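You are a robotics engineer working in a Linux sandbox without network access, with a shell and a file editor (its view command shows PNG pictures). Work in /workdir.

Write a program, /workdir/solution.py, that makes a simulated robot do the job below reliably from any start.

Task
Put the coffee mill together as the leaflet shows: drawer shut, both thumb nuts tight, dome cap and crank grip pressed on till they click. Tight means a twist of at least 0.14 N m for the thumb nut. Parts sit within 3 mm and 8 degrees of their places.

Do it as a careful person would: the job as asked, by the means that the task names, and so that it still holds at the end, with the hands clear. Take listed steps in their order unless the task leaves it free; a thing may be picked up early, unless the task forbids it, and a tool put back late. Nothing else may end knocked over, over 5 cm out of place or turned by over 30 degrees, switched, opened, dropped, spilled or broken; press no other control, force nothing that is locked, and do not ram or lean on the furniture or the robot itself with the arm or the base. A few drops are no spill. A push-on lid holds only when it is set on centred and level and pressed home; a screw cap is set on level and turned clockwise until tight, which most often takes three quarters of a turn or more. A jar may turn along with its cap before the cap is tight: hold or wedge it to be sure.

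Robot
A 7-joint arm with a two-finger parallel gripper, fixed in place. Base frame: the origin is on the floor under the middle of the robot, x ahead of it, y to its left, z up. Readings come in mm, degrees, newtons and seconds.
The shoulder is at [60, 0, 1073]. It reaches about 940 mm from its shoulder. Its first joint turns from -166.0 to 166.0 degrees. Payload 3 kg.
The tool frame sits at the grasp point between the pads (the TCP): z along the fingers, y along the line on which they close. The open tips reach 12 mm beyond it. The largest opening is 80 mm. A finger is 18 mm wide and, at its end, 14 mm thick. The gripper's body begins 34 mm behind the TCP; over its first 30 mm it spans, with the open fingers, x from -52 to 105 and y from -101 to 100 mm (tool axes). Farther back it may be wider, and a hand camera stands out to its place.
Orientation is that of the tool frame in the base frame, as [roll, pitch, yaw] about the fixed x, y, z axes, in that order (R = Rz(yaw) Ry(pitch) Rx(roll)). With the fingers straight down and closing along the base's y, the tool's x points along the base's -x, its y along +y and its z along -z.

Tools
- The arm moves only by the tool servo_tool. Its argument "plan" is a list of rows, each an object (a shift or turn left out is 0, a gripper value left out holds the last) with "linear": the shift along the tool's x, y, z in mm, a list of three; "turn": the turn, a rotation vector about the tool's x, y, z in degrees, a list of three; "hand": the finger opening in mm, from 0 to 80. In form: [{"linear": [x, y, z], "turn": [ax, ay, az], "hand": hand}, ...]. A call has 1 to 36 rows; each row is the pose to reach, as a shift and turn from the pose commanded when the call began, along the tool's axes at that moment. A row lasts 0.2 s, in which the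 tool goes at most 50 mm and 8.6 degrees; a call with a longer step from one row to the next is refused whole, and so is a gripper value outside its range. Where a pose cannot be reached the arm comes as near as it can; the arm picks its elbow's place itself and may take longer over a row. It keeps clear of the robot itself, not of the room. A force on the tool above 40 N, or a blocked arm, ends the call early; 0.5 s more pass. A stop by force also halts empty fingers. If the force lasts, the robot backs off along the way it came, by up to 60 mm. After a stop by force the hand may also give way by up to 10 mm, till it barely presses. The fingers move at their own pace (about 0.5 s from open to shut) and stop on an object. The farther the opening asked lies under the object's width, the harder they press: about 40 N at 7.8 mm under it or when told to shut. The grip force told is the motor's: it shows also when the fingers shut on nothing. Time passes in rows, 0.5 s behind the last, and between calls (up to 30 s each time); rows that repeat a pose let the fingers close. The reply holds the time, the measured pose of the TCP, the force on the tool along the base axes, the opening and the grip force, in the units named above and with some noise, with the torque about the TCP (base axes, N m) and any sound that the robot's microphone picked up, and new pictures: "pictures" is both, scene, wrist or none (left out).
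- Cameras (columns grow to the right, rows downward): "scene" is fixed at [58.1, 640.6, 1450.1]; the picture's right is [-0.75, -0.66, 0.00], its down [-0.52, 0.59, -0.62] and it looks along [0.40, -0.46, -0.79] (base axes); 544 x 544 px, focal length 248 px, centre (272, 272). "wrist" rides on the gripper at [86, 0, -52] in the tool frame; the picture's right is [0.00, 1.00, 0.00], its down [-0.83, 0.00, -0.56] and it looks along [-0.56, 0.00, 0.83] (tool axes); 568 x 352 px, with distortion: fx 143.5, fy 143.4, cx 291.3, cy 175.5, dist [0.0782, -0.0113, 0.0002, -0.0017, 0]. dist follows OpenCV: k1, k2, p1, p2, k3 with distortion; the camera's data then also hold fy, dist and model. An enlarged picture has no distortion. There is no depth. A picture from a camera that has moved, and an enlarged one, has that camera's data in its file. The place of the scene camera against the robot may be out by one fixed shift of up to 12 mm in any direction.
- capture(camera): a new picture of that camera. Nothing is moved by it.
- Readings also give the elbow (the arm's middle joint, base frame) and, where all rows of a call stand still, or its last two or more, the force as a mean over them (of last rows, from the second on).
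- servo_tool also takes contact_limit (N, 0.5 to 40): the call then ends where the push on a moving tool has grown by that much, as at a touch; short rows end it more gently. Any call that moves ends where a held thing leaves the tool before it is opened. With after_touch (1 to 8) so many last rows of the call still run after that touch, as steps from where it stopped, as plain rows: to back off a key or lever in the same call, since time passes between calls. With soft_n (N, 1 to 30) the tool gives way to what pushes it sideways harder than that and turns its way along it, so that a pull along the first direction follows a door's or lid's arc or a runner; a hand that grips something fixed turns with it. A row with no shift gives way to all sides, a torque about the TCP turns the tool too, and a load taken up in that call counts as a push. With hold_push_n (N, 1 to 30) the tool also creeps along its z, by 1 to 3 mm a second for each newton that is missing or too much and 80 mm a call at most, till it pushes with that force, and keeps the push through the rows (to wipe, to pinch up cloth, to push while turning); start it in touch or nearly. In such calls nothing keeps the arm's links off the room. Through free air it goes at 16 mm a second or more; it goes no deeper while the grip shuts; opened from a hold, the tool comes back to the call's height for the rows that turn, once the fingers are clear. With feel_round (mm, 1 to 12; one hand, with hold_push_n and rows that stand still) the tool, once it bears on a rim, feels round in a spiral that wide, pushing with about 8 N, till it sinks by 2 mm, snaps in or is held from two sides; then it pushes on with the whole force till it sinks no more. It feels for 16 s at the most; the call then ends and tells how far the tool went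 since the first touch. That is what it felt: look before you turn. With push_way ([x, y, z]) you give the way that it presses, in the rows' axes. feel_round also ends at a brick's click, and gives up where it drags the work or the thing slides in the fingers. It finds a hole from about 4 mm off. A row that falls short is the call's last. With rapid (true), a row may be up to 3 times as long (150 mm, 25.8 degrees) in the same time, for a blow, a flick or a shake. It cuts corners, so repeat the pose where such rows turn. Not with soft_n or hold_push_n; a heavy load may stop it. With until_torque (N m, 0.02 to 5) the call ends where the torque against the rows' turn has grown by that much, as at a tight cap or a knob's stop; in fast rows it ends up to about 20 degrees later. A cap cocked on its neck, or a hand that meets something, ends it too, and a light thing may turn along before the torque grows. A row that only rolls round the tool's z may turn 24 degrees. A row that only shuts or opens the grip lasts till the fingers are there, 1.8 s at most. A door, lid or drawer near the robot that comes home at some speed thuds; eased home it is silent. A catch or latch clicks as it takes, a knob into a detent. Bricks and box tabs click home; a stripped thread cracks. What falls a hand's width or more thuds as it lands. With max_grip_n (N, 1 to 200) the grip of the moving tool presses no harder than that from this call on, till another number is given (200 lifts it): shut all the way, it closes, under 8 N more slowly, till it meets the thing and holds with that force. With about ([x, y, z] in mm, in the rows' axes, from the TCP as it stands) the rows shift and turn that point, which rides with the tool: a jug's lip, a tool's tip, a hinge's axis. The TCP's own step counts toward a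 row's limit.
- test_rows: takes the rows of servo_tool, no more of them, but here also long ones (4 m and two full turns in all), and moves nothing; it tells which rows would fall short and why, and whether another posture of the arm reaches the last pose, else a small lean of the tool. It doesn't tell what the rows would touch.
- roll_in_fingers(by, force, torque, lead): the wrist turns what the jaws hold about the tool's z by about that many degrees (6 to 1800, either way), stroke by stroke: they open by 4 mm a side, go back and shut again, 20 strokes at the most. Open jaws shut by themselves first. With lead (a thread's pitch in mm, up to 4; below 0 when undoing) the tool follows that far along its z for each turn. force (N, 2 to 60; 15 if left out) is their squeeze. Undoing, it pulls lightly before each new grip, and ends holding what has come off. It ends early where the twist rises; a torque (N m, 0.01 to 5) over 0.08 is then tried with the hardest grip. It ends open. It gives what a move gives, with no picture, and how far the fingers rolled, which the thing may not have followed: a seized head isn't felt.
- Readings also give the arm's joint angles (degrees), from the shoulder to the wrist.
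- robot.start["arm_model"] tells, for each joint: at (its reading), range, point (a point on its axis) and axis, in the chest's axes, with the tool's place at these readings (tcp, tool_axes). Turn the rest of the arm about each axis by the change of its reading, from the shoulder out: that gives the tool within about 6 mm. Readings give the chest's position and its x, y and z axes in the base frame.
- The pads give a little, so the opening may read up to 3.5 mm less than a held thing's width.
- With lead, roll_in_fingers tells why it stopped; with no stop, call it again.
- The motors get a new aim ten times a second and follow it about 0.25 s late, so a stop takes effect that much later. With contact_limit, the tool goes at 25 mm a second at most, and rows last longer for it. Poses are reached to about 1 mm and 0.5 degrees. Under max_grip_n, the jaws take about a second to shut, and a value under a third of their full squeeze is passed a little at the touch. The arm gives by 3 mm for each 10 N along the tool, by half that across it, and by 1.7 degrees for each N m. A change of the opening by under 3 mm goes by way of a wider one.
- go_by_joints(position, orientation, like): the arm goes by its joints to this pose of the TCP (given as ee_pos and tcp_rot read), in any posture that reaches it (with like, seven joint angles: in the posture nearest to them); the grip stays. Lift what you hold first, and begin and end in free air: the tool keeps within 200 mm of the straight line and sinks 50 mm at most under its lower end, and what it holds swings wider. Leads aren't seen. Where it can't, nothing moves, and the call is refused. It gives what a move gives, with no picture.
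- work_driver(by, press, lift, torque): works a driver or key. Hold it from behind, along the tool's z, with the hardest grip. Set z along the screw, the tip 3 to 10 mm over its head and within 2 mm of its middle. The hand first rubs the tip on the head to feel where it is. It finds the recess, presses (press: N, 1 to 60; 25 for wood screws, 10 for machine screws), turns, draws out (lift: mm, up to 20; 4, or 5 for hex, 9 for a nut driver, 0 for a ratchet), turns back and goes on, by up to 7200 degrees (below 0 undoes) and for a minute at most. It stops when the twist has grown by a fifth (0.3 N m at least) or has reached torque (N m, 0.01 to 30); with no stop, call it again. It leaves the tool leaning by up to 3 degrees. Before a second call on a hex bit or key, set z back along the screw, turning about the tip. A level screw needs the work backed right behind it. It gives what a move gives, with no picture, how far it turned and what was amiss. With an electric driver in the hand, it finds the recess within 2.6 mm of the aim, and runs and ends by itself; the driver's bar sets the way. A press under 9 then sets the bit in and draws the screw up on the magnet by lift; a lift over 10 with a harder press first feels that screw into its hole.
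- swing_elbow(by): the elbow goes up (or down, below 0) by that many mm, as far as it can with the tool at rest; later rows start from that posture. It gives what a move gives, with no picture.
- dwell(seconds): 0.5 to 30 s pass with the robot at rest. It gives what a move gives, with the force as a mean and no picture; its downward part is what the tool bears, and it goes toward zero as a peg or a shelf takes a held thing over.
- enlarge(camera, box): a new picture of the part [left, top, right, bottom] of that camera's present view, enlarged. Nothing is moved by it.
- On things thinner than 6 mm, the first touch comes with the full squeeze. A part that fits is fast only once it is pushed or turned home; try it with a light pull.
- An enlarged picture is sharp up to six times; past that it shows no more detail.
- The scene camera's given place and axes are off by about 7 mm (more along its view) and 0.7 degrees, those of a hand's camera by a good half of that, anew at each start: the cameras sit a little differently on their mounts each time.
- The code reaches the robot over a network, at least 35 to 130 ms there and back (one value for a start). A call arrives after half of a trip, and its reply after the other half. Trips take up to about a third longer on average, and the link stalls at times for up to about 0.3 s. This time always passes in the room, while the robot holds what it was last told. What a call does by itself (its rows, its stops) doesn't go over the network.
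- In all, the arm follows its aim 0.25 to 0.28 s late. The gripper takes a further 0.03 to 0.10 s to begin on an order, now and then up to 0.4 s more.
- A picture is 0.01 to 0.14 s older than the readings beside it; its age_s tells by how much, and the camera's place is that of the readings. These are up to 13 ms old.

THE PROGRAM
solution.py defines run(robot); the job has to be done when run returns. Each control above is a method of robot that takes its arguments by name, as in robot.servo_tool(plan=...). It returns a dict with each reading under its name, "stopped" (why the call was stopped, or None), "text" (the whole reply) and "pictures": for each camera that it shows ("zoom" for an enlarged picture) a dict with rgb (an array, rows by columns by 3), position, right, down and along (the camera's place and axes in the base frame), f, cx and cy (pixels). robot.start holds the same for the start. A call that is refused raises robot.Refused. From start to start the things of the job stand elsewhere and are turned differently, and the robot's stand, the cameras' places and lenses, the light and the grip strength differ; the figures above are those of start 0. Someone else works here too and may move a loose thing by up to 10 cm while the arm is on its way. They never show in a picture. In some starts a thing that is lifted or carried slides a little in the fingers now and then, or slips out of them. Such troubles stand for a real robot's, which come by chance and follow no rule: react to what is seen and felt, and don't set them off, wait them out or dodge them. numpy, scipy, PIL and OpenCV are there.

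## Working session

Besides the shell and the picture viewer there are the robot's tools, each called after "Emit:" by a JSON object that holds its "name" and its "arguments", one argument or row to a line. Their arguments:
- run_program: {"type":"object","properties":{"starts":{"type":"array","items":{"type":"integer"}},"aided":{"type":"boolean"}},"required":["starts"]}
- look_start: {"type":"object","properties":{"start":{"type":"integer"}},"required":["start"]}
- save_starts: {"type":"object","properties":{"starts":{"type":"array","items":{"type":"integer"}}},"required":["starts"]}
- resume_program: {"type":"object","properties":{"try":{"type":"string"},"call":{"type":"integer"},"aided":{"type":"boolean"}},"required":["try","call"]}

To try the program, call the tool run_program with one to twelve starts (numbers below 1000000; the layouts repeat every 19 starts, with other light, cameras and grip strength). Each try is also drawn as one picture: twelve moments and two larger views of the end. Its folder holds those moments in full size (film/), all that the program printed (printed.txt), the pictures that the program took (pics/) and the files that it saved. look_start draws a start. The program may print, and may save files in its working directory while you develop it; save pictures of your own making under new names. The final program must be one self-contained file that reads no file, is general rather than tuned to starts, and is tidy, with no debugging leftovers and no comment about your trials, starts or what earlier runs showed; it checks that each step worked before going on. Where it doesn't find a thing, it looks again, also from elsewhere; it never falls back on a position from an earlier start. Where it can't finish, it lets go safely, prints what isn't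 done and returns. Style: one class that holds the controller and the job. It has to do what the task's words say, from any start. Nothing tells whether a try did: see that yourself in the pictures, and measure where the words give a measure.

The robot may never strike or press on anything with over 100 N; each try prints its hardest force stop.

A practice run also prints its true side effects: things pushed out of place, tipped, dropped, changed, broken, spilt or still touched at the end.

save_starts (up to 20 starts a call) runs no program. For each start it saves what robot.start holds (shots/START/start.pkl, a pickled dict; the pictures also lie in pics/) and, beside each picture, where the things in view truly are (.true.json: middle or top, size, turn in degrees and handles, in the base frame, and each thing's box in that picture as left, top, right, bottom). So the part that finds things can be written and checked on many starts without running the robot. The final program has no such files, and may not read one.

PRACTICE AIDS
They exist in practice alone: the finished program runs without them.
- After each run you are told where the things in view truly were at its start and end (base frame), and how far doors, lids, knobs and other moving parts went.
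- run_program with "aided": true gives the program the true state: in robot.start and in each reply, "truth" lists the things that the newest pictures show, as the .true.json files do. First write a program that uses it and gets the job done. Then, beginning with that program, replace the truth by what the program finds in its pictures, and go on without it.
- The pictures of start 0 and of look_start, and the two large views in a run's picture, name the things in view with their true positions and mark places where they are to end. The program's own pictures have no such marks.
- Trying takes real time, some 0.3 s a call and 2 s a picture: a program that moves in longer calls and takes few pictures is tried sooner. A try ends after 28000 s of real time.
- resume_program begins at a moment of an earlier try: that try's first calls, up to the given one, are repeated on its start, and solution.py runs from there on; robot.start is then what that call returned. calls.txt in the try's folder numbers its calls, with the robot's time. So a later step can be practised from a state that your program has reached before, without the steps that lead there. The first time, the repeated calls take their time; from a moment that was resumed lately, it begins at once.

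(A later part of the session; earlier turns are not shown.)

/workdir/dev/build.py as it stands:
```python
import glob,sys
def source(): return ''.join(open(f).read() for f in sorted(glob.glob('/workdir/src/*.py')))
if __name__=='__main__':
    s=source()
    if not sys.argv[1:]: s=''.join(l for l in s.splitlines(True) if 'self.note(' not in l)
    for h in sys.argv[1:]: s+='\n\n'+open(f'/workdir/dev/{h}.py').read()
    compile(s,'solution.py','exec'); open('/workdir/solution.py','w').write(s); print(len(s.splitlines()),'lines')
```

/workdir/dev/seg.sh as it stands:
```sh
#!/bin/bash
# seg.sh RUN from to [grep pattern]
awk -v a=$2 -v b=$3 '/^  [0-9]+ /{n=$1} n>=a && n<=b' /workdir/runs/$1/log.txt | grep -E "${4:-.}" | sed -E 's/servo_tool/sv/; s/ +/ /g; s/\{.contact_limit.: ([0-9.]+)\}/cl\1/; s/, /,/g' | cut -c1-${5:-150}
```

```bash
cd /workdir && dev/seg.sh 038_start414 1392 1416 . 190; echo ...; dev/seg.sh 038_start414 1483 1510 . 190 | grep -v "track 1483"; cat src/m3_planning.py
```

```text
 1393 sv 3 1779.70 [569.5,239.7,957.7] F [-0.1,-1.0,-0.1] M 0.01 o 79.80 q 12 11 13 122 -3 47 -91 
 1394 sv 11 1782.50 [301.1,504.4,958.3] F [0.1,0.5,0.7] M 0.03 o 79.80 q 47 29 24 96 -17 88 -7 
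 1395 sv 6 1784.20 [300.7,504.4,797.0] F [-0.4,0.4,-0.1] M 0.00 o 79.80 q 49 44 21 98 -22 73 -3 
 track 1396 cap 1 True 0.85 [-0.53 0.24 -0.33] [ 0.21 -0.72 -0. ]
 1397 sv 2 1785.30 [299.8,504.9,796.2] F [-0.2,-0.4,-0.4] M 0.00 o 79.80 q 49 43 21 98 -22 73 -2 
 1398 sv 15 cl4 1788.80 [299.2,505.3,755.3] F [0.6,-0.2,-0.5] M -0.03 o 79.80 q 50 48 19 96 -24 70 -1 
 1399 sv 28 1795.20 [299.0,505.5,755.1] F [-0.2,0.1,-0.2] M -0.03 o 21.00 q 50 48 19 96 -24 70 -1 
 track 1400 cap 1 True 0.84 [-1.21 -0.5 -0.08] [-0.15 -0.19 -0.01]
 1401 sv 2 1796.30 [299.7,504.5,755.1] F [0.1,-0.3,0.9] M -0.01 o 21.00 q 50 48 19 96 -24 70 -1 
 1402 sv 2 1797.30 [299.7,504.8,756.3] F [-0.2,0.0,0.9] M -0.01 o 21.00 q 50 48 19 96 -24 70 -1 
 1403 sv 3 1798.70 [299.7,504.7,756.2] F [-0.5,0.8,0.1] M 0.00 o 17.90 q 50 48 19 96 -24 70 -1 
 1404 sv 7 1800.60 [299.6,504.8,781.8] F [1.7,0.4,0.2] M -0.04 o 17.90 q 50 45 20 97 -23 72 -2 
hyp 0.39 0.75 [1.12 0.44 0.01] [-0.01 0. 0.07]
 hold 1405 cap 0.75 [ 1.13 -0.07 0.02] [-0.05 0. -0.03] true-est [-0.34 1.16 0.82] tilt 180 179.85
 1406 sv 5 1803.70 [299.4,504.7,781.7] F [0.0,-0.2,-1.2] M 0.02 o 17.90 q 40 34 22 123 -27 28 0 
 1407 swing_elbow 0 {'by': 300} 1804.80 [299.2,504.7,781.8] F [0.1,-0.1,-1.0] M -0.03 o 17.90 q 51 32 12 124 -15 26 -8 
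 1408 sv 8 1806.90 [278.1,480.1,781.0] F [-0.2,0.1,0.2] M 0.03 o 17.90 q 62 28 3 131 -4 22 34 
 1409 sv 6 1808.70 [278.0,480.0,780.9] F [0.5,-0.2,-0.8] M 0.02 o 17.90 q 57 34 6 144 -4 -29 32 
 1410 sv 2 1809.60 [278.0,480.4,776.5] F [-0.6,0.0,0.5] M -0.01 o 17.90 q 57 35 6 143 -4 -29 31 
 1411 sv 19 cl4 1812.70 [277.7,479.7,761.5] F [0.4,0.0,0.2] M -0.01 o 17.90 q 57 37 6 142 -4 -31 31 row 12: TOUCH; the commanded pose now lies on the row's line,as far along as the tool got 
 1412 sv 3 1814.00 [277.6,480.7,763.0] F [0.8,0.0,3.2] M -0.01 o 26.50 q 57 37 6 142 -4 -30 31 
 1413 sv 7 1816.00 [278.0,480.0,811.8] F [-0.7,0.2,-0.3] M 0.00 o 26.60 q 55 28 8 146 -4 -25 32 
 track 1414 cap 1 False 0.16 [0. 0. 0.] [0. 0. 0.]
TROUBLE 1414 cap RuntimeError('the dome cap is not where it was') require < sight < set_aside < put_on
 1415 sv 3 1817.40 [277.9,480.0,811.7] F [0.3,-0.4,1.1] M 0.02 o 34.70 q 55 28 8 146 -4 -25 32 
 1416 sv 9 cl15 1819.80 [277.8,480.4,841.8] F [0.5,-0.4,0.5] M -0.01 o 34.70 q 54 22 10 148 -5 -21 33 
...
 1484 sv 3 1891.90 [395.2,366.3,973.6] F [0.4,-0.2,0.3] M 0.04 o 32.50 q 51 -3 -3 139 -3 39 23 
 1485 sv 11 1894.70 [267.4,484.7,972.8] F [0.5,0.4,0.7] M 0.00 o 32.50 q 60 4 7 130 -1 47 -31 
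 1486 sv 6 1896.50 [268.5,483.7,792.8] F [-0.3,0.4,-0.8] M -0.02 o 32.50 q 65 26 1 131 -1 23 -31 
 track 1487 cap 1 True 0.40 [ 0.51 2.39 -0.02] [0. 0. 0.03]
 1488 sv 2 1897.50 [269.0,486.8,793.0] F [0.0,0.2,0.5] M -0.02 o 32.50 q 65 26 1 130 -1 23 -30 
 1489 sv 15 cl4 1901.10 [268.1,487.3,753.2] F [0.8,0.7,0.5] M -0.01 o 32.50 q 66 32 1 129 -2 19 -30 
 track 1490 cap 1 True 0.41 [-1.22 1.04 0.01] [ 0. 0. -0.03]
 1491 sv 2 1902.20 [268.1,487.3,753.2] F [-0.2,-0.6,0.5] M 0.01 o 32.50 q 66 32 1 129 -2 19 -30 
 1492 sv 3 1903.50 [268.1,487.3,753.2] F [0.0,0.3,1.0] M 0.01 o 19.70 q 66 32 1 129 -2 19 -30 
 1493 sv 7 1905.50 [268.1,487.5,778.4] F [0.6,0.0,-0.3] M 0.01 o 19.70 q 65 28 2 130 -2 22 -30 
hyp 0.31 0.49 [-12.05 -0.06 6.3 ] [ 0.29 -0. 0. ]
 hold 1494 cap 0.49 [-12.04 0.37 6.3 ] [ 0.28 -0. -0. ] true-est [ 3.73 -11.91 7.24] tilt 89 0.30
 1495 sv 8 1908.10 [266.6,487.8,981.8] F [0.6,0.0,0.0] M 0.01 o 19.70 q 63 3 4 129 0 48 -31 
 1496 sv 15 1911.70 [563.1,230.0,983.4] F [0.4,0.1,-0.3] M -0.01 o 19.70 q 45 7 -21 124 4 50 -31 
 track 1497 hopper 1 True 0.72 [-0.09 0.24 0.02] [-0. 0. 0.18]
hyp 0.44 0.50 [ 1.14 0.14 -0.99] [ 0.16 -4.15 0.01]
 hold 1498 cap 0.44 [-0.01 0.05 -0. ] [ 0.01 -0. -0. ] true-est [ -7.48 -11.25 7.06] tilt 89 0.31
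 1499 sv 13 cl8 1915.40 [563.3,230.2,948.8] F [-0.4,0.7,-0.2] M 0.01 o 19.70 q 44 11 -20 125 5 46 -32 
hyp 0.49 0.51 [ 1.63 0.12 -1.36] [ 0.16 -4.51 0.01]
 hold 1500 cap 0.49 [-0.02 0.02 -0.01] [ 0.04 -0. -0. ] true-est [ -7.3 -11.27 7.2 ] tilt 90 0.46
 track 1501 hopper 1 True 0.71 [-0.1 -0.19 0. ] [-0. 0. -0.06]
 1502 sv 2 1916.80 [563.0,230.4,945.9] F [-0.6,-1.1,-0.2] M -0.01 o 19.70 q 44 11 -20 125 6 45 -32 
 1503 sv 10 cl5 1919.40 [563.1,230.3,933.6] F [0.2,-0.2,0.0] M 0.00 o 19.70 q 44 12 -20 126 7 43 -33 
short cap -1.90 [0. 0. 0.]
 1504 sv 3 1920.70 [563.0,230.4,933.6] F [0.3,0.0,0.7] M 0.03 o 26.80 q 44 12 -20 126 6 43 -32 
 1505 sv 7 1922.70 [562.7,230.0,984.7] F [-0.3,1.2,0.2] M 0.01 o 26.80 q 44 7 -20 124 3 50 -30 HEARD thud,thud
 1506 sv 3 1924.00 [562.7,230.1,984.6] F [0.1,-0.3,0.4] M 0.01 o 0.00 q 44 7 -20 124 3 50 -30 
 1507 sv 2 1925.00 [570.0,240.6,984.5] F [-0.6,-0.3,0.0] M -0.01 o 0.00 q 44 9 -19 121 4 51 -30 
 1508 sv 2 1926.00 [569.5,239.8,964.4] F [-0.5,0.3,-0.2] M -0.01 o 0.00 q 44 11 -19 122 5 48 -31 
 1509 sv 17 cl2 1929.90 [569.8,240.7,949.3] F [-0.4,0.1,-0.3] M -0.01 o 0.00 q 44 12 -19 123 5 46 -31 
 1510 dwell 0 {'seconds': 1} 1931.50 [569.8,240.7,949.3] F [0.1,1.3,0.2] M -0.05 o 0.00 q 44 12 -19 123 5 46 -31 
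    # ------------------------------------------------------------ planning

    def posture(self, tools):
        """The arm with its elbow up: its wrist's place and stretch, its forearm's way, its wrist's bend and twist."""
        along = tools[..., :3, 2]
        flange = tools[..., :3, 3] - HAND_LENGTH * along - self.shoulder
        outward, bends = unit(np.cross(along, np.cross(UP, flange))), []
        for _ in range(2):
            wrist = flange - WRIST_OFFSET * outward
            stretch = norm(wrist, axis=-1, keepdims=True)
            dip = np.arccos(np.clip((stretch ** 2 + FOREARM ** 2 - UPPER_ARM ** 2) / (2 * stretch * FOREARM), -1, 1))
            forearm = (wrist / stretch * np.cos(dip + FOREARM_SET)
                       - unit(np.cross(wrist, np.cross(UP, wrist))) * np.sin(dip + FOREARM_SET))
            bends.append(np.degrees(np.arctan2((forearm * outward).sum(-1), (forearm * along).sum(-1))))
            outward = unit(np.cross(along, np.cross(forearm, along)))
        return Record(wrist=self.shoulder + wrist, stretch=stretch[..., 0], forearm=forearm, bend=bends[0],
                      twist=wrap(bearing(np.einsum("...i,...ij->...j", outward, tools[..., :3, :3])) + 135))

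    def forearm(self, tool):
        """Middles of balls round the forearm, which bulges to the left."""
        arm = self.posture(tool)
        ways = [-arm.forearm, unit(np.cross(arm.forearm, tool[:3, 2]))]
        return arm.wrist + np.array([(0, 0), (70, 0), (140, 20), (0, 78), (70, 60)]) @ ways

    def strain(self, tools):
        """How awkward poses are for the arm; infinite where they are out of reach."""
        arm = self.posture(tools)
        twist = np.maximum(np.abs(self.wrist_twist(tools)), np.abs(arm.twist) + np.maximum(0, 30 - arm.bend))
        excess = [(twist - 115) / 20, (arm.stretch - 670) / 12, (350 - arm.stretch) / 20, (20 - arm.bend) / 4]
        cost = tilt(tools @ DOWN) / 12 + np.maximum(0, excess).sum(0)
        for failed in self.shunned:
            near = norm((tools - failed)[..., :2, 3], axis=-1) < 40
            cost = cost + 30 * (near & (norm((tools - failed)[..., :3, :3], axis=(-2, -1)) < 0.6))
        return np.where((twist < 153) & (arm.stretch > 250) & (arm.stretch < ARM_LENGTH), cost, np.inf)

    def gaps(self, tool, opening, obstacles):
        """The room to spare between each piece of the hand and forearm and the obstacles, table and wall."""
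        middles, halves, margins = hand_boxes(opening)
        corners = apply(inverse(self.table.frame) @ tool, middles[:, None] + CORNERS * halves[:, None])
        heights = corners[..., 2].min(1) - np.r_[0, 0, margins[2:]]
        floor = self.table.frame[2, 3] + min(heights[:2].min() - 0.3, heights[2:].min() - 10)
        obstacles = obstacles[np.searchsorted(obstacles[:, 2], floor):]
        local = apply(inverse(tool), obstacles)
        local = local[(np.abs(local[:, 0] - 23) < 100) & (np.abs(local[:, 1] + 11) < 135)]
        gaps = np.minimum(box_distances(local, middles, halves), self.table.high[1] - 10 - corners[..., 1].max(1))
        forearm = self.forearm(tool)
        high = obstacles[np.searchsorted(obstacles[:, 2], forearm[:, 2].min() - ARM_RADIUS - 10):]
        return np.r_[gaps[:2] - margins[:2], np.minimum(gaps - margins, heights)[2:],
                     box_distances(high, forearm, np.zeros(3)) - ARM_RADIUS]

    def tightness(self, tool, opening, obstacles):
        """How cramped a pose is for the hand; infinite if it does not fit."""
        gaps = self.gaps(tool, opening, obstacles)
        return np.inf if gaps.min() < (-1.2 if self.held else 0) else (np.maximum(0, 1 - gaps / 10) ** 2).sum() * 3

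    def obstacles(self, parts, margin=0):
        """Points on these parts and on all else, which the margin takes to be farther off the wall; lowest first."""
        points = np.r_[self.clutter - margin * self.table.frame[:3, 1], cloud_of(parts)]
        return points[np.argsort(points[:, 2])]

    def route(self, start, goal):
        """Waypoints up, across and down to the goal, as low as leaves room for the hand and its load."""
        obstacles, table = self.obstacles(self.others()), self.table

        def drawn_in(tool, height, from_wall=0, radius=1000, upright=False):
            spot = apply(inverse(table.frame), tool[:3, 3])
            reach = apply(table.frame, (spot[0], min(spot[1], table.high[1] - from_wall), height)) - self.shoulder
            reach[:2] *= min(1, radius / norm(reach[:2]))
            tool = hand_pose(tool[:3, 3], heading_of(tool)) if upright else tool
            return moved(tool, self.shoulder + reach - tool[:3, 3])

        def is_free(tool, room, bend):
            sunk, arm = moved(tool, -8 * UP), self.posture(tool)
            return (arm.stretch < ARM_LENGTH and arm.bend > bend
                    and self.gaps(sunk, self.reading["opening"], obstacles).min() > room
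                    and (not self.held or gap_round(self.held.body, sunk @ self.in_hand, obstacles) > 5))

        lowest = max(start[2, 3], goal[2, 3]) - table.frame[2, 3]
        for room, rise, detour in product((5, -1), range(0, 260, 25), DETOURS):
            height = max(lowest, 0 if self.held or room < 0 else 170) + rise
            way = [drawn_in(start, height), drawn_in(start, height, *detour),
                   drawn_in(goal, height, *detour), drawn_in(goal, height)]
            bends = (-90, 8 if room > 0 and norm(start - goal) > 80 else -90, -90)
            if all(is_free(tool, room, bend) for *ends, bend in zip(way, way[1:], bends)
                   for tool in self.line(*ends, 12, 6)):
                return way + [goal]
        raise RuntimeError("no free way leads there")

    def seats(self, step, case):
        """The poses in which a part sits as the leaflet shows."""
        spacing = 15 if SHAPES[step.kind].round else 180 if step.kind == "hopper" else 360
        return [case @ step.seat @ pose(turn=(0, 0, spin)) for spin in range(0, 360, spacing)]

    def approach(self, pick, width, obstacles, fine):
        """The least cramped way to set the open fingers round a part: its cost, the opening and a sideways offset.

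        From an offset, which must not lie downhill, one finger sweeps the part in as the hand shuts."""
        ways = [(width + 14, 0), (width + 7, 0)]
        ways += [(80, side * (73 - width) / 2) for side in (-1, 1) if fine and side * pick[2, 1] > -0.04]
        return min((self.tightness(pick @ pose((0, offset, 0)), opening, obstacles) + abs(opening - width - 14) / 7,
                    opening, offset) for opening, offset in ways)

    def plan(self, part, seats, obstacles, entry=(0, 0, 0), fine=False):
        """The easiest grasp from which the part can go to one of the seats, or None; a held part keeps its grasp."""
        width, best = HOLDS[part.kind][0], Record(cost=np.inf)
        picks, at_pick, at_place = grasps(part, fine), {}, {}
        strains = self.strain(picks)[:, None]
        if part is self.held:
            picks, at_pick, strains = (part.frame @ inverse(self.in_hand))[None], {0: (0, 0, 0)}, 0
        with_part = np.r_[obstacles, cloud_of([part])]
        with_part = with_part[np.argsort(with_part[:, 2])]
        places = np.array(seats) @ inverse(part.frame) @ picks[:, None]
        strains = (strains + np.maximum(self.strain(places), self.strain(pose(entry) @ places))
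                   + np.abs(self.wrist_twist(places) - self.wrist_twist(picks)[:, None]) / 200)
        strains[places[..., 2, 2] > -0.55] = np.inf
        for index, turn in zip(*np.unravel_index(np.argsort(strains, None), strains.shape)):
            pick, place, cost = picks[index], places[index, turn], strains[index, turn]
            if cost + 2 >= best.cost:
                break
            if index not in at_pick:
                at_pick[index] = self.approach(pick, width, with_part, fine)
            cramp, opening, offset = at_pick[index]
            if cost + cramp >= best.cost:
                continue
            key = tuple(np.rint(place * (50, 50, 50, 1)).flat)
            if key not in at_place:
                at_place[key] = max(self.tightness(tool, width + 8, obstacles) for tool in (place, pose(entry) @ place))
            if cost + cramp + at_place[key] < best.cost:
                best = Record(cost=cost + cramp + at_place[key], part=part, pick=pick, place=place, opening=opening,
                              offset=pose((0, offset, 0)), seat=place @ inverse(pick) @ part.frame)
        return best if best.cost < np.inf else None

    def plan_step(self, step, part, case, others, fine=False):
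        """Plans one step of the leaflet for a case at this pose, among these other parts."""
        obstacles, seats, entry = self.obstacles(others), self.seats(step, case), case[:3, :3] @ step.entry
        if step.kind == "drawer":
            beside = self.obstacles([other for other in others if other.kind != "case"])
            if in_drawer_way(apply(inverse(case), beside)).any():
                return None
            seats, entry = [seats[0] @ pose((0, -DRAWER_LEFT_OUT, 1))], entry * 0.8
        return self.plan(part, seats, obstacles, entry, fine)

    def best_plan(self, step):
        """A plan for the held part, or else for the handiest of the loose parts that suit the step; or None."""
        parts = [self.held] if self.held else self.parts
        for fine in (False, True):
            plans = [self.plan_step(step, part, self.part("case").frame, self.others(part), fine)
                     for part in parts if part.kind == step.kind and not part.step]
            if any(plans):
                return min(filter(None, plans), key=lambda plan: plan.cost)
        return None

    def plan_aside(self, part, sites):
        """A plan for setting a part down away from these poses of the case, as nearly upright as one grasp allows.

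        What has to stay on its side gets a quarter turn, so that the hand can come at it another way."""
        table, obstacles = self.table, self.obstacles(self.others(part))
        kept_free = [make_part("case", site) for site in sites] + [make_part("drawer", sites[-1] @ pose((0, -130, 0)))]
        spots = apply(table.frame, lattice(*map(steps, table.low + 75, table.high - 110, (20, 20)), [0]))
        rooms = KDTree(np.r_[obstacles, cloud_of(kept_free)][:, :2]).query(spots[:, :2])[0] - norm(part.body.high[:2])
        efforts = (norm(spots - middle_of(part), axis=1) / 12 - np.minimum(rooms, 70)
                   + np.maximum(0, np.abs(norm((spots - self.shoulder)[:, :2], axis=1) - 570) - 150))
        spots = spots[[index for index in np.argsort(efforts)[:12] if rooms[index] > 0]][::3]
        tips = [np.eye(4)]
        if tilt(part.frame) > 30:
            tips += sorted((tip for tip in resting_tips(part.kind) if 78 < tilt(tip) < 135), key=tilt)
        if part.kind == "spindle":
            tips.reverse()
        spins = np.arange(-135, 46 if part.kind == "drawer" else 225, 30)
        leans = (0, 12, -12, 24, -24) if part.body.round else [0]
        for tip, lean, fine, spot in product(tips, leans, (False, True), spots):
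            leaning = grounded(part.body, tip @ pose(turn=(0, lean, 0)))
            seats = [pose(spot, spin * UP) @ leaning for spin in spins + bearing(spot - self.shoulder)]
            if tilt(tip) and abs(tilt(tip) - tilt(part.frame)) < 30:
                seats = [seat for seat in seats if 50 < wrap(bearing(seat[:3, 2]) - bearing(part.frame[:3, 2])) < 130]
            plan = self.plan(part, seats, obstacles, 30 * UP, fine)
            if plan:
                plan.rest = plan.seat @ inverse(leaning) @ grounded(part.body, tip)
                return plan
        raise RuntimeError(f"the hand cannot get at the {name_of(part.kind)}")

    def poses_over(self, spot, heading, opening, others):
        """Upright tool poses at a spot that leave room for the hand, the handiest first."""
        obstacles, turns = self.obstacles(others), range(-160, 161, 40)
        tools = [hand_pose(spot, heading + turn) for turn in turns]
        costs = [abs(turn) / 20 + self.strain(tool) + self.tightness(tool, opening, obstacles)
                 for turn, tool in zip(turns, tools)]
        require(min(costs) < np.inf, "there is no room for the hand over the mill")
        return [tools[index] for index in np.argsort(costs) if costs[index] < np.inf]

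    def nut_stroke(self, step, case, obstacles):
        """The widest span of headings, from high to low, through which the hand can turn a seated nut."""
        spot = apply(case @ step.seat, (HOLDS["nut"][1][0] + tip_depth(0)) * UP)
        headings = bearing(case[:3, 3] - spot) + np.arange(45, -46, -5)
        tools = [hand_pose(spot, heading) for heading in headings]
        return headings[largest_patch(np.array([self.strain(tool) + self.tightness(tool, 30, obstacles) < np.inf
                                                for tool in tools]))]

    def site_cost(self, site, loose, limit):
        """How hard it would be to fit these parts with the case at this pose; infinite over the limit."""
        mill, total = [make_part("case", site)], 0
        for step in LEAFLET:
            part = next((part for part in loose if part.kind == step.kind), None)
            loose = [other for other in loose if other is not part]
            if part and tilt(part.frame) < 45:
                plan = self.plan_step(step, part, site, mill + loose)
                total += plan.cost if plan else np.inf if step.kind == "drawer" else 60
            if step.kind == "nut":
                total += 300 / (1 + len(self.nut_stroke(step, site, self.obstacles(mill + loose, 15))))
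            if total >= limit:
                return np.inf
            mill.append(make_part(step.kind, site @ step.seat))
        return total

    def sites(self):
        """Poses for the case on the table, each with the parts that would have to make way; the handiest first."""
        case, table, ranked = self.part("case"), self.table, []
        loose = [part for part in self.others(case) if part.kind not in ("block", "spindle")
                 and self.plan(part, [part.frame], self.obstacles(self.others(part)))]
        fixed = self.obstacles(self.others(case, *loose))
        clouds = [thin(fixed[fixed[:, 2] < table.frame[2, 3] + 40], 12)] + [thin(cloud_of([part]), 6) for part in loose]
        points, owners = np.concatenate(clouds), np.repeat(range(-1, len(loose)), list(map(len, clouds)))
        stays = ~np.isin(owners, [index for index, part in enumerate(loose) if part.kind == "drawer"])
        shifts = lattice(*[range(-200, 201, 20)] * 2, [0])
        shifts = shifts[KDTree(fixed[:, :2]).query(case.frame[:2, 3] + shifts[:, :2])[0] > 72]
        for shift, turn in product(shifts, range(-170, 181, 10)):
            site = moved(case.frame, shift, turn * UP)
            on_table = apply(inverse(table.frame) @ site, np.r_[68 * CORNERS, [[0, -130, 0]]])[:, :2]
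            if (on_table > table.low + 30).all() and (on_table < table.high - 25).all():
                local = apply(inverse(site), points)
                rooms = np.abs(local[:, :2]).max(1) - 68
                hit = np.unique(owners[(rooms < 5) | stays & in_drawer_way(local)])
                effort = (norm(shift) / 60 + abs(turn) / 120 - rooms[~np.isin(owners, hit)].min(initial=60) / 15
                          + max(0, norm(site[:2, 3] - self.shoulder[:2]) - 660) / 20 + 3 * len(hit))
                if -1 not in hit:
                    ranked.append((effort, site, [loose[index] for index in hit]))
        return [entry[1:] for entry in sorted(ranked, key=lambda entry: entry[0])]

    def low_way(self, case, plan, obstacles):
        """The poses through which the case goes to its new site, as low over the table as is free."""
        turn = self.wound_heading(plan.place) - self.wound_heading(plan.pick)
        shift = (plan.seat - case.frame)[:3, 3]
        for lift in (6, 12, 21, 27, 45):
            way = [moved(case.frame, share * shift + lift * UP, share * turn * UP) for share in np.linspace(0, 1, 33)]
            high = obstacles[obstacles[:, 2] > case.frame[2, 3] + lift - 5] + 5 * UP
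            room = min(6, gap_round(case.body, way[0], high) - 0.5)
            if all(gap_round(case.body, frame, high) > max(room, 0)
                   and self.gaps(frame @ inverse(case.frame) @ plan.pick, 40, obstacles).min() > 0 for frame in way):
                return way
        return None

    def plan_site(self):
        """A plan for moving the case to where the job is easiest, or None if it is best left in place."""
        case, best, tried, rated = self.part("case"), None, [], 0
        limit = self.site_cost(case.frame, self.others(case), np.inf) - 15
        for site, in_the_way in self.sites():
            if any(norm((site - other)[:3, 3]) < 45 and site[:3, 0] @ other[:3, 0] > 0.9 for other in tried):
                continue
            tried.append(site)
            loose = self.others(case, *in_the_way)
            plan = self.plan(case, [site], self.obstacles(loose))
            way = plan and self.low_way(case, plan, self.obstacles(loose))
            if way:
                effort = (way[0] - site)[2, 3] / 3 + norm((way[0] - site)[:2, 3]) / 25 + 25 * len(in_the_way)
                cost, rated = effort + self.site_cost(site, loose, limit - effort), rated + 1
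                if cost < limit:
                    best, limit, plan.way, plan.in_the_way = plan, cost, way, in_the_way
            if rated >= (12 if limit < 100 else 24 if limit < 200 else 60):
                break
        return best
```

```bash
cd /workdir && cat src/b_shapes.py src/g_hand.py; cat dev/lk.py dev/top.py dev/fs.py
```

```text
# ---------------------------------------------------------------- the kit

STUDS = [(46, 46, 80), (-46, -46, 80)]
CRANK_THROW = 75.5
CRANK_DROOP = 3.3
CRANK_SAG = pose((0, 0, 0.6), (0, CRANK_DROOP, 0))
DRAWER_LEFT_OUT = 22
THREAD_PITCH = 1
NUT_TORQUE, LEAST_NUT_TORQUE = 0.21, 0.17
PRESS_FORCE = 16

SHAPES = dict(
    case=shape(3, box((-68, 68), (-68, 68), (0, 16), "walnut"),
               box((-59.9, 59.9), (-59.9, 59.9), (16, 79.8), "walnut"),
               box((-29, 29), (-59.9, 30), (16, 50), "walnut", cut=True),
               box((-25, 25), (-60.3, -59.9), (52.4, 66), "brass"),
               lathe([(0, 58), (4.5, 58), (4.5, 68), (19.6, 68), (19.6, 80), (0, 80)], "any", cut=True),
               *[lathe([(0, 0), (3, 0), (3, 12.5), (2, 14), (0, 14)], "brass", at=stud) for stud in STUDS]),
    block=shape(4, box((-85, 85), (-60, 60), (0, 14), "beech")),
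    hopper=shape(2, box((-58, 58), (-58, 58), (0.3, 3.7), "brass"),
                 lathe([(20, 3.7), (23.5, 3.7), (23.5, 12), (28.7, 25), (29.4, 51), (28.9, 52), (27, 52), (26.5, 26),
                        (20, 13)], "brass"),
                 lathe([(4.4, 42), (9.5, 42), (9.5, 58), (4.4, 58)], "brass"),
                 box((-28, -8), (-4, 4), (47.5, 50.8), "brass"), box((8, 28), (-4, 4), (47.5, 50.8), "brass"),
                 *[lathe([(0, 0), (radius, 0), (radius, 3.7), (0, 3.7)], "any", at=(x, y, 0), cut=True)
                   for x, y, radius in ((46, 46, 3.8), (-46, -46, 3.8), (0, 0, 20))]),
    drawer=shape(2, box((-27.9, 27.9), (-32, 56), (0, 31.9), "beech"),
                 box((-28.3, 28.3), (-40, -32), (0, 35.4), "beech"),
                 box((-24.1, 24.1), (-32, 52), (4, 31.9), "beech", cut=True),
                 lathe([(0, 0), (2.3, 0), (2.3, 6), (8, 9.5), (8, 13.3), (5.2, 15.7), (0, 16)], "brass",
                       at=(0, -40, 18), turn=(90, 0, 0))),
    spindle=shape(1.5, lathe([(0, 0), (4, 0), (4, 9.3), (11.5, 9.3), (11.5, 14), (5.6, 30), (4, 30), (4, 122.8),
                              (2.8, 124), (0, 124)], "nickel")),
    crank=shape(1.5, box((8, 68), (-6, 6), (0, 5), "iron"),
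                lathe([(4.3, 0), (9.9, 0), (9.9, 15.7), (5.2, 16), (4.3, 15)], "iron"),
                lathe([(0, 0), (9.5, 0), (9.5, 5.4), (0, 5.4)], "iron", at=(CRANK_THROW, 0, 0)),
                lathe([(0, 5.4), (3.8, 5.4), (3.8, 18.5), (3, 19.5), (0, 19.5)], "any", at=(CRANK_THROW, 0, 0))),
    grip=shape(1, lathe([(0, 0), (8.9, 0), (8.9, 14.5), (13, 21.6), (13.3, 31.3), (10, 36.5), (0, 39)], "beech")),
    nut=shape(1, lathe([(3.25, 1), (4.35, 0), (6.7, 0), (6.7, 6.9), (9.95, 6.9), (9.95, 18), (4.35, 18), (3.25, 17)],
                       "brass")),
    ring=shape(1.5, lathe([(13.1, 2), (15, 0), (18, 0), (19, 1), (19, 20), (18, 21), (15, 21), (13.1, 19)], "steel")),
    wheel=shape(1.5, lathe([(4.3, 1), (5.3, 0), (16.4, 0), (16.8, 1), (16.8, 8), (16.4, 9), (5.3, 9), (4.3, 8)],
                           "steel")),
    sleeve=shape(1, lathe([(4.3, 1), (5.3, 0), (9, 0.5), (9, 11.5), (5.3, 12), (4.3, 11)], "nylon")),
    cap=shape(1, lathe([(0, 0), (9.5, 0), (9.5, 9), (9.1, 9.4), (8.8, 11.1), (7.6, 13.4), (4.8, 16.2), (0, 17.2)],
                       "steel")),
    pads=shape(0.7, box((-8.1, 8.7), (-6.9, 6.9), (-5.9, 9.2), "iron"),
               box((7.9, 8.7), (-8.35, 8.35), (-5.9, 9.2), "iron")),
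    finger=shape(6, box((-9.5, 9.5), (-0.5, 14), (-7.5, 10.5), "any"), box((-10, 10), (5, 20), (-14, -7.5), "any"),
                 box((-11, 11), (10, 27), (-37, -14), "any"), box((-21, 21), (-45, 100), (-60, -30), "any")),
)

KIT = ("case", "hopper", "block", "drawer", "crank", "spindle", "grip", "wheel", "ring", "nut", "nut", "sleeve", "cap")
NAMES = dict(block="parts block", ring="burr ring", nut="thumb nut", wheel="setting wheel", cap="dome cap",
             grip="crank grip")

# Width at which a part is gripped, and the heights on it under which the finger tips may not go.
HOLDS = dict(case=(40.4, [70.5]), drawer=(56.5, [22]), ring=(38, [13]), spindle=(7.8, [95, 45]), hopper=(58.5, [33]),
             nut=(20.6, [7.5]), sleeve=(18, [2]), wheel=(33.6, [1]), crank=(19.8, [1.5]), cap=(18.8, [1]),
             grip=(26.5, [17]))


def leaflet_step(kind, seat, entry, proud=0, sway=1, droop=0):
    """In the case's frame: where a part sits, and how far from there it first meets the mill.

    Till it is fastened it stands proud of that seat, and the play in the parts under it lets it sway sideways."""
    return Record(kind=kind, seat=pose(seat, (0, droop, 0)), entry=np.array(entry, float), proud=proud, sway=sway)


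LEAFLET = [
    leaflet_step("drawer", (0, -28, 16), (0, -88, 0)),
    leaflet_step("ring", (0, 0, 68), (0, 0, 12)),
    leaflet_step("spindle", (0, 0, 59.3), (0, 0, 30), sway=2),
    leaflet_step("hopper", (0, 0, 80), (0, 0, 103)),
    *[leaflet_step("nut", (x, y, 84), (0, 0, 10), proud=6) for x, y, _ in STUDS],
    leaflet_step("sleeve", (0, 0, 138), (0, 0, 45), sway=2),
    leaflet_step("wheel", (0, 0, 150.3), (0, 0, 33), sway=2),
    leaflet_step("crank", (0, 0, 159), (0, 0, 24), sway=3),
    leaflet_step("cap", (0, 0, 176), (0, 0, 7), proud=1.1, sway=3),
    leaflet_step("grip", (CRANK_THROW + 0.3, 0, 159.8), (0.8, 0, 15), sway=8, droop=CRANK_DROOP),
]


# ---------------------------------------------------------------- the hand

DOWN = pose(turn=(0, 180, 0))


def hand_pose(position, heading, lean=0):
    """Fingers down with the camera looking along the heading; a lean tips the fingers that way."""
    return pose(position, (0, 0, heading)) @ pose(turn=(0, -lean, 0)) @ DOWN


def heading_of(tools):
    """How far tools are turned about the upright, whatever their lean."""
    axes = tools @ DOWN
    return np.degrees(np.arctan2(axes[..., 1, 0] - axes[..., 0, 1], axes[..., 0, 0] + axes[..., 1, 1]))


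# Boxes in the tool's frame as x, y and z spans, with the gap that each is to keep.
FINGER_BOXES = [(-9.5, 9.5, 0, 14, -8, 12, 1.5), (-10, 10, 0, 21, -17, -8, 2), (-11, 11, 8, 27, -37, -17, 2)]
BODY_BOXES = [(-21, 21, -102, 102, -55, -34, 3), (-30, 30, -102, 102, -100, -55, 3), (-53, -20, -20, 20, -90, -44, 3),
              (76, 106, -16, 16, -82, -50, 6), (20, 90, -8, 8, -110, -68, 4), (-48, 48, -130, 108, -155, -100, 6),
              (-60, 60, -60, 60, -290, -155, 8)]
CORNERS = lattice((-1, 1), (-1, 1), (-1, 1))
UPPER_ARM, FOREARM, FOREARM_SET, WRIST_OFFSET, HAND_LENGTH = 326.6, 392.8, np.radians(12.1), 88, 207
ARM_LENGTH, ARM_RADIUS = 713, 72


@cache
def hand_boxes(opening):
    """Middles, half sizes and gaps of the hand's boxes; the two finger tips come first."""
    rows = np.array([row for row in FINGER_BOXES for _ in range(2)] + BODY_BOXES, float)
    middles, halves = (rows[:, 1:6:2] + rows[:, :6:2]) / 2, (rows[:, 1:6:2] - rows[:, :6:2]) / 2
    middles[:6, 1] = (middles[:6, 1] + opening / 2) * ([1, -1] * 3)
    return middles, halves, rows[:, 6]


def box_distances(points, middles, halves):
    """For each box, the distance of the nearest point."""
    outside = np.maximum(np.abs(np.ascontiguousarray(points.T) - middles[..., None]) - halves[..., None], 0)
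    return np.sqrt(np.einsum("bkn,bkn->bn", outside, outside).min(1, initial=1e4))


def tip_depth(pitch):
    """How far under the grasp point the finger tips end when the hand is pitched."""
    return 12 * np.cos(np.radians(pitch)) + 9.5 * abs(np.sin(np.radians(pitch)))


@cache
def holds_on(kind, fine):
    """Tool poses, in a part's frame, that grip it across its width; the fine set has shallow and off-centre ones."""
    spots = [(*revolve(offset, 0, np.radians(spin))[:2], spin)
             for spin in range(0, 360, 5 if fine else 15) for offset in ((0, -4, 4) if fine else (0,))]
    if kind == "drawer":
        spots = [(0, -31, 90), (0, -31, -90)]
    if kind == "case":
        spots = [(*revolve(39.7, 0, np.radians(side))[:2], side + spin)
                 for side in range(0, 360, 90) for spin in (-90, 90)]
    floors = [floor + rise for floor in HOLDS[kind][1] for rise in ((0, 2.5) if fine and kind != "cap" else (0,))]
    return np.array([hand_pose((x, y, floor + max(3, tip_depth(pitch))), spin, pitch)
                     for (x, y, spin), floor, pitch in product(spots, floors, range(-180, 180, 6))])


def grasps(part, fine):
    """Tool poses from which the part can be gripped as it lies, with the tips clear of its support."""
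    tools = part.frame @ pose(turn=bearing(part.frame[2, :3]) * part.body.round * UP) @ holds_on(part.kind, fine)
    tools = tools[(tools[:, 2, 2] < -0.65) & (np.abs(tools[:, 2, 1]) < 0.45)]
    middles, halves, _ = hand_boxes(HOLDS[part.kind][0] + 12)
    tips = (middles[:2, None] + CORNERS * halves[0]).reshape(-1, 3) @ tools[:, 2, :3].T + tools[:, 2, 3]
    rises = np.maximum(0, cloud_of([part])[:, 2].min() + 1 - tips.min(0))
    tools[:, 2, 3] += rises
    return tools[rises < 9]


def gap_round(body, frame, obstacles):
    """The distance from the box round a body to the nearest obstacle."""
    local = apply(inverse(frame), obstacles)
    return box_distances(local, body.middle[None], (body.high - body.low) / 2)[0]


def in_drawer_way(points):
    """Which points, given in the case's frame, lie where the drawer has to pass."""
    return (np.abs(points - (0, -125, 60)) < (34, 62, 45)).all(1)


import sys; sys.path.insert(0,'/workdir/dev')
from lib import *
# usage: lk.py cols scale RUN:n,n,.. ...
ims=[]
for a in sys.argv[3:]:
  r,ns=a.split(':'); L=looks(r)
  for n in map(int,ns.split(',')):
    n=max(k for k in L if k<=n); d=L[n]; im=draw(d.view,[make_part(d.kind,d.after)],1,d.others)[::-1,::-1].copy(); cv2.putText(im,f'{r[9:]}:{n}',(4,18),0,.6,(255,0,0),2); ims.append(im)
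sheet(ims,int(sys.argv[1]),scale=float(sys.argv[2]))
import sys; sys.path.insert(0,'/workdir/dev')
from lib import *
def top(b,extra=()):
    im=np.full((330,720,3),255,np.uint8); T=inverse(b.table.frame)
    def px(p): q=apply(T,p); return np.c_[(q[:,0]+650)/2,320-(q[:,1]-b.table.low[1]+60)/2].astype(int)
    c=px(apply(b.table.frame,[[*b.table.low,0],[*b.table.high,0]])); cv2.rectangle(im,tuple(map(int,c[0])),tuple(map(int,c[1])),(200,230,200),-1)
    for u in px(b.clutter): cv2.circle(im,tuple(map(int,u)),2,(120,120,120),-1)
    for p in list(b.parts)+list(extra):
        for u in px(cloud_of([p])): cv2.circle(im,tuple(map(int,u)),1,(0,0,255) if any(p is e for e in extra) else (255,0,0) if tilt(p.frame)>45 else (150,90,0),-1)
    return im
if __name__=='__main__': sheet([top(runstate(*a.split(':'))) for a in sys.argv[1:]],2)
import sys; sys.path.insert(0,'/workdir/dev')
from dr import *
TR={**pickle.load(open('/workdir/dev/fallen0.pkl','rb')),**pickle.load(open('/workdir/dev/fallen1.pkl','rb'))}
TR={k:v for k,v in TR.items() if not(k[0]=='034_start5:662' and k[1]=='nut' and tilt(v)>120)}
def cases(half):
    for r in sorted({k[0] for k in TR})[half::2]:
        b,V=dropped(r); b.tone=table_tone(V); T=[make_part(k[1],f) for k,f in TR.items() if k[0]==r]
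        for t in T:
            oth=[p for p in b.parts if p.kind not in [q.kind for q in T] or p.kind=='nut' and ':' in r and tilt(p.frame)<5]+[q for q in T if q is not t]
            yield r,b,V,t,oth
def err(f,t): e=[[0,0,0],[0,0,t.body.high[2]]]; return min([norm(apply(f,e)-apply(t.frame,x),axis=1).max() for x in ([e,e[::-1]] if t.kind=='sleeve' else [e])])
if __name__=='__main__':
  sp={}
  for r,b,V,t,oth in cases(int(sys.argv[1])):
    if r not in sp: sp={r:b.space(V)}
    if sys.argv[2]=='rank':
        G=colour_guesses(t.kind,sp[r],[np.eye(4)]+resting_tips(t.kind),{0,4,14,80}); G=[g for g in G if is_borne(make_part(t.kind,g),sp[r].frame[2,3],oth)]
        m=np.minimum.accumulate([err(g,t) for g in G]); print(t.kind,r,len(G),[(int(i),round(m[i])) for i in np.flatnonzero(np.diff(np.r_[1e9,m])<0) if m[i]<40],flush=True)
    else:
        t0=time.time(); p=search(t.kind,sp[r],V,oth,b.tone); print(t.kind,r,f'{p.score:.2f}',round(err(p.frame,t)),round(time.time()-t0),'s','' if err(p.frame,t)<5 else ('WRONG',middle_of(p).round(),round(tilt(p.frame))),flush=True)
```

```bash
cd /workdir && export OMP_NUM_THREADS=1 OPENBLAS_NUM_THREADS=1; dev/seg.sh 038_start411 1093 1163 "track.*cap|hold|short|HEARD|hyp" 150 | head -50; dev/seg.sh 038_start411 1093 1104 "sv|servo" 110;  python3 dev/lk.py 3 0.7 038_start414:1396,1414,1487,1490 038_start411:1097,1100; cat dev/lib.py dev/dr.py
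```

```text
 track 1097 cap 1 True 0.44 [-0.79 0.66 0.45] [ 0.82 -1.63 1.6 ]
 track 1100 cap 1 True 0.48 [ 0.04 0.62 -0.93] [2.34 0.54 0.31]
hyp 0.32 0.39 [ 9.12 -0.58 -5.62] [ -0.04 -23.85 0. ]
 hold 1104 cap 0.32 [-0.01 0.31 -0. ] [ 0.01 0. -0. ] true-est [-0.25 -0.52 -0.44] tilt 88 39.55
hyp 0.36 0.43 [ 6.61 0.03 -4.12] [ -0.17 -21.74 -0.03]
 hold 1108 cap 0.36 [-0. 0.23 0. ] [-0.04 0. 0.02] true-est [-0.39 0.28 -0.56] tilt 53 0.10
hyp 0.37 0.42 [ 2.09 0.09 -1.52] [ 0.11 -0. -0.02]
 hold 1110 cap 0.37 [-0. -0.03 -0. ] [-0.02 0. 0.01] true-est [-0.5 0.19 -0.24] tilt 53 0.11
short cap 11.68 [0. 0. 0.]
hyp 0.34 0.36 [ 4.62 0.18 -3.07] [ -0.13 -25.24 -0.02]
 hold 1118 cap 0.34 [-0. 0. -0.] [-0.01 0. 0.01] true-est [ 0.12 0.42 -0.92] tilt 54 0.30
hyp 0.36 0.38 [ 4.56 0.36 -3.01] [ 0.11 0. -0.02]
 hold 1120 cap 0.36 [-0.01 -0.04 -0. ] [-0.02 0. 0.01] true-est [-0.3 0.82 -1.12] tilt 54 0.30
short cap 11.58 [0. 0. 0.]
hyp 0.34 0.38 [ 0.3 0.19 -1.05] [ 0.18 0. -0.01]
 hold 1128 cap 0.34 [-0. 0.08 -0. ] [ 0.01 0. -0.01] true-est [-0.15 0.89 -0.05] tilt 53 0.30
hyp 0.35 0.42 [ 5.34 0. -3.16] [ -0.21 -18.77 -0.01]
 hold 1130 cap 0.35 [-0. 0.07 -0. ] [-0. 0. -0.] true-est [-0.45 0.68 -0.52] tilt 53 0.30
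short cap 11.39 [ 1.3 -0. -0. ]
hyp 0.30 0.42 [ 0.86 0.38 -1.54] [0.01 0. 0.01]
 hold 1138 cap 0.42 [ 0.85 0.32 -1.54] [0.02 0. 0. ] true-est [ 0.99 1.58 -1.57] tilt 53 0.31
hyp 0.43 0.43 [-0.23 -0. 0.13] [0. 0. 0.]
 hold 1140 cap 0.43 [-0. 0.07 0. ] [ 0.02 0. -0. ] true-est [ 1.07 1.56 -1.57] tilt 53 0.31
hyp 0.39 0.37 [ 0.78 0.04 -0.34] [ 0.06 -24.93 0.01]
 hold 1142 cap 0.39 [-0. 0. -0.] [ 0.02 0. -0.01] true-est [ 0.75 1.77 -1.38] tilt 52 0.20
short cap 10.22 [0. 0. 0.]
hyp 0.23 0.30 [-7.73 0.02 1.8 ] [ -0. -26.81 0.01]
 hold 1150 cap 0.30 [-11.63 -0.09 1.3 ] [ 0.02 -26.81 0. ] true-est [-0.03 -6.73 1.62] tilt 49 27.01
hyp 0.35 0.40 [-2.29 0.11 1.34] [-0.07 10.44 -0.04]
 hold 1154 cap 0.35 [ 0. -0.06 0. ] [0.02 0. 0.02] true-est [ 0.43 -5.28 4.74] tilt 76 0.07
hyp 0.40 0.42 [-0.98 0.06 0.73] [ 0.02 0. -0.01]
 hold 1156 cap 0.40 [-0. 0.06 0. ] [0.01 0. 0.02] true-est [ 0.21 -5.05 4.61] tilt 76 0.05
short cap 2.53 [0. 0. 0.]
 1161 sv 3 1500.80 [488.6,303.7,937.0] F [0.1,0.2,0.2] M 0.02 o 26.80 q 32 15 7 118 -16 65 -28 HEARD thud
 1162 sv 7 1502.80 [489.0,303.2,986.2] F [0.4,0.1,-0.8] M 0.02 o 26.80 q 32 11 8 115 -14 71 -30 HEARD thud,thud
 1094 sv 3 1428.70 [488.1,308.0,958.4] F [-0.4,0.7,-0.9] M 0.00 o 32.90 q 29 5 6 130 -1 45 -103 
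 1095 sv 10 1431.30 [214.4,482.1,956.2] F [-1.0,0.2,0.0] M 0.01 o 32.90 q 57 20 24 110 -22 84 -18 
 1096 sv 6 1433.10 [218.3,482.3,793.5] F [0.1,1.0,-0.2] M 0.03 o 32.90 q 60 37 18 110 -29 69 -11 
 1098 sv 2 1434.20 [213.9,483.6,794.9] F [-0.9,-0.1,-1.0] M -0.01 o 32.90 q 61 36 18 112 -31 68 -10 
 1099 sv 15 cl4 1438.00 [214.0,484.1,756.0] F [0.0,0.0,1.0] M -0.01 o 32.90 q 62 41 17 110 -32 65 -8 row 15: T
 1101 sv 2 1439.00 [214.0,483.3,757.2] F [-0.7,0.1,0.0] M -0.02 o 32.90 q 62 41 17 110 -32 65 -8 
 1102 sv 3 1440.40 [214.0,483.3,757.1] F [0.5,-0.2,0.0] M 0.00 o 20.40 q 62 41 17 110 -32 65 -8 
 1103 sv 7 1442.40 [214.8,483.1,782.7] F [-0.6,1.1,0.5] M 0.05 o 20.40 q 61 38 18 111 -31 67 -9 
import glob,pickle,sys,json,time
sys.path.insert(0,'/workdir/dev')
import build; open("/tmp/sol.py","w").write(build.source()); exec(compile(build.source(),"/tmp/sol.py","exec"))
np.set_printoptions(precision=2,suppress=True,linewidth=200)
NAMES={'coffee mill case':'case','burr ring':'ring','mill spindle':'spindle','bean hopper':'hopper','spindle sleeve':'sleeve','setting wheel':'wheel','mill crank':'crank','mill drawer':'drawer','thumb nut':'nut','dome cap':'cap','crank grip':'grip','parts block':'block'}
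def sheet(ims,cols,path='/tmp/a.png',scale=1):
    h=max(i.shape[0] for i in ims); w=max(i.shape[1] for i in ims); rows=-(-len(ims)//cols); S=np.zeros((rows*h,cols*w,3),np.uint8)
    for k,i in enumerate(ims): S[k//cols*h:k//cols*h+i.shape[0],k%cols*w:k%cols*w+i.shape[1]]=i
    if scale!=1: S=cv2.resize(S,None,fx=scale,fy=scale,interpolation=cv2.INTER_AREA)
    cv2.imwrite(path,S[...,::-1])
def toolof(r): return pose(r['ee_pos'],Rotation.from_euler('xyz',r['tcp_rot'],degrees=True).as_rotvec(degrees=True))
def survey(s):
    D=pickle.load(open(sorted(glob.glob(f'/workdir/runs/*_start{s}/survey.pkl'))[-1],'rb')); V=[]
    for e in D['log']:
        v=make_view(e['pic']); v.rep=e['rep']; v.station=e['station']; v.opening=v.rep['opening']; V.append(v)
    return V,D['truth'],D['start']
def truepart(t):
    k=NAMES[t['name']]; T=pose(t['centre'][:2]+[t['foot_top_z'][0]],[0,0,t['yaw']])
    if k=='crank': T=T@pose((-37.5,0,0))
    p=make_part(k,T); p.truth=t; return p
def trueparts(T):
    out=[]
    for t in T:
        if t['name'] in NAMES and not any(p.truth['name']==t['name'] and norm(np.subtract(p.truth['centre'],t['centre']))<6 for p in out): out.append(truepart(t))
    return out
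def draw(v,parts,sc=1,others=()):
    im=cv2.resize(v.rgb,None,fx=sc,fy=sc,interpolation=cv2.INTER_CUBIC)
    for p in parts:
        if not shows(v,middle_of(p),p.body.radius): continue
        for u in (project(v,edges_in_sight(v,p,others)[0])+.5)*sc-.5: cv2.circle(im,(int(u[0]*16),int(u[1]*16)),8,(255,0,255),-1,cv2.LINE_8,4)
    return im
def calibrated(s):
    V,T,st=survey(s); c,L=pickle.load(open('/workdir/dev/cal.pkl','rb'))[s]
    for v in V: v.frame=v.told@c
    return V,[make_part(k,f) for k,f in L],st
def crops(V,p,n=8,size=150,mm=None,over=True,others=()):
    out=[]
    for v in V:
        u=project(v,middle_of(p))
        if shows(v,middle_of(p),0):
            h=(mm or 1.5*p.body.radius)*pixels_per_mm(v,middle_of(p)); k=size/2/h; M=np.array([[k,0,size/2-k*u[0]],[0,k,size/2-k*u[1]]]); im=cv2.warpAffine(v.rgb,M,(size,size),flags=cv2.INTER_CUBIC)
            if over:
                for q in project(v,edges_in_sight(v,p,others)[0])*k+M[:,2]:
                    if 0<=q.min() and q.max()<size-1: im[int(q[1]+.5),int(q[0]+.5)]=(255,0,255)
            out.append(im[::-1,::-1])
    return (out+[np.zeros((size,size,3),np.uint8)]*n)[:n]
def pixels_per_mm(view, point): return view.focal / max((point - view.frame[:3, 3]) @ view.frame[:3, 2], 1)

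def runview(run,n):
    import os
    F=sorted(glob.glob(f'/workdir/runs/{run}/pics/*zoom.png'),key=lambda f:int(os.path.basename(f).split('_')[0]))
    C=[int(l.split()[0]) for l in open(f'/workdir/runs/{run}/calls.txt') if 'enlarge' in l]; f=dict(zip(C[::-1],F[::-1]))[n]
    j=json.load(open(f[:-3]+'json')); j['rgb']=cv2.imread(f)[...,::-1]; return make_view(j)

def looks(run):
    out={}
    with open(f'/workdir/runs/{run}/looks.pkl','rb') as f:
        while True:
            try: d=pickle.load(f)
            except EOFError: return out
            v=Record(**d['view']); v.rgb=cv2.imdecode(v.rgb,1); v.cover=[make_part(*c) for c in v.cover]; d['view']=v; d['others']=[make_part(*c) for c in d.get('others',[])]; out[d['n']]=Record(**d)

def fk(am,q):
    P=np.array(am['point']+[am['tcp']])+[0,0,1073]; A=np.array(am['axis']); R=np.array(am['tool_axes']).T
    for i in range(7):
        r=Rotation.from_rotvec(unit(A[i])*(q[i]-am['at'][i]),degrees=True).as_matrix(); P[i:]=(P[i:]-P[i])@r.T+P[i]; A[i:]=A[i:]@r.T; R=r@R
    return P,A,pose(P[7],Rotation.from_matrix(R).as_rotvec(degrees=True))

def runviews(run,n):
    out=[]
    for d in pickle.load(open(f'/workdir/runs/{run}/views_{n}.pkl','rb')):
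        v=Record(**d); v.rgb=cv2.imdecode(v.rgb,1); v.cover=[make_part(*c) for c in v.cover]
        v.tones=tones_of(v.rgb); out.append(v)
    return out
def runstate(run,n):
    d=pickle.load(open(f'/workdir/runs/{run}/state_{n}.pkl','rb')); b=MillBuilder.__new__(MillBuilder); vars(b).update(d)
    b.parts=[Record(**p,body=SHAPES[p['kind']]) for p in d['parts']]
    for p in b.parts: p.step=None if p.step is None else LEAFLET[p.step]
    b.held=b.parts[d['held'][0]] if d['held'] else None; b.note=lambda *a:None
    b.reading=dict(opening=80,ee_pos=b.aim[:3,3],tcp_rot=Rotation.from_matrix(b.aim[:3,:3]).as_euler('xyz',degrees=True)); return b
import sys,re; sys.path.insert(0,'/workdir/dev')
from lib import *
def dropped(r):
    if ':' not in r:
        n=int(re.findall(r'state_(\d+)',glob.glob(f'/workdir/runs/{r}/state_*')[0])[0]); return runstate(r,n),runviews(r,0)
    r,n=r.split(':'); return runstate(r,n),runviews(r,n)
if __name__=='__main__':
  for r in sys.argv[1:]:
    b,V=dropped(r); old=list(b.parts); t0=time.time(); b.take_stock(V); print(r,round(time.time()-t0),'s missing',b.missing())
    for p in b.parts:
        if not any(p is q for q in old):
            t0=time.time(); step=next(s for s in LEAFLET if s.kind==p.kind); pl=tilt(p.frame)>5 and b.best_plan(step)
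            print('  ',p.kind,f'{p.score:.2f}',middle_of(p),round(tilt(p.frame)),pl and (round(pl.cost),round(tilt(pl.pick@DOWN)),round(tilt(pl.place@DOWN))),end=' ')
            if tilt(p.frame)>5:
                try: pl=b.plan_aside(p,[b.part('case').frame]); print('aside',round(pl.cost),round(tilt(pl.pick@DOWN)),round(tilt(pl.place@DOWN)),'tilt',round(tilt(pl.seat)),end=' ')
                except RuntimeError as e: print(e,end=' ')
            print(round(time.time()-t0),'s')
```

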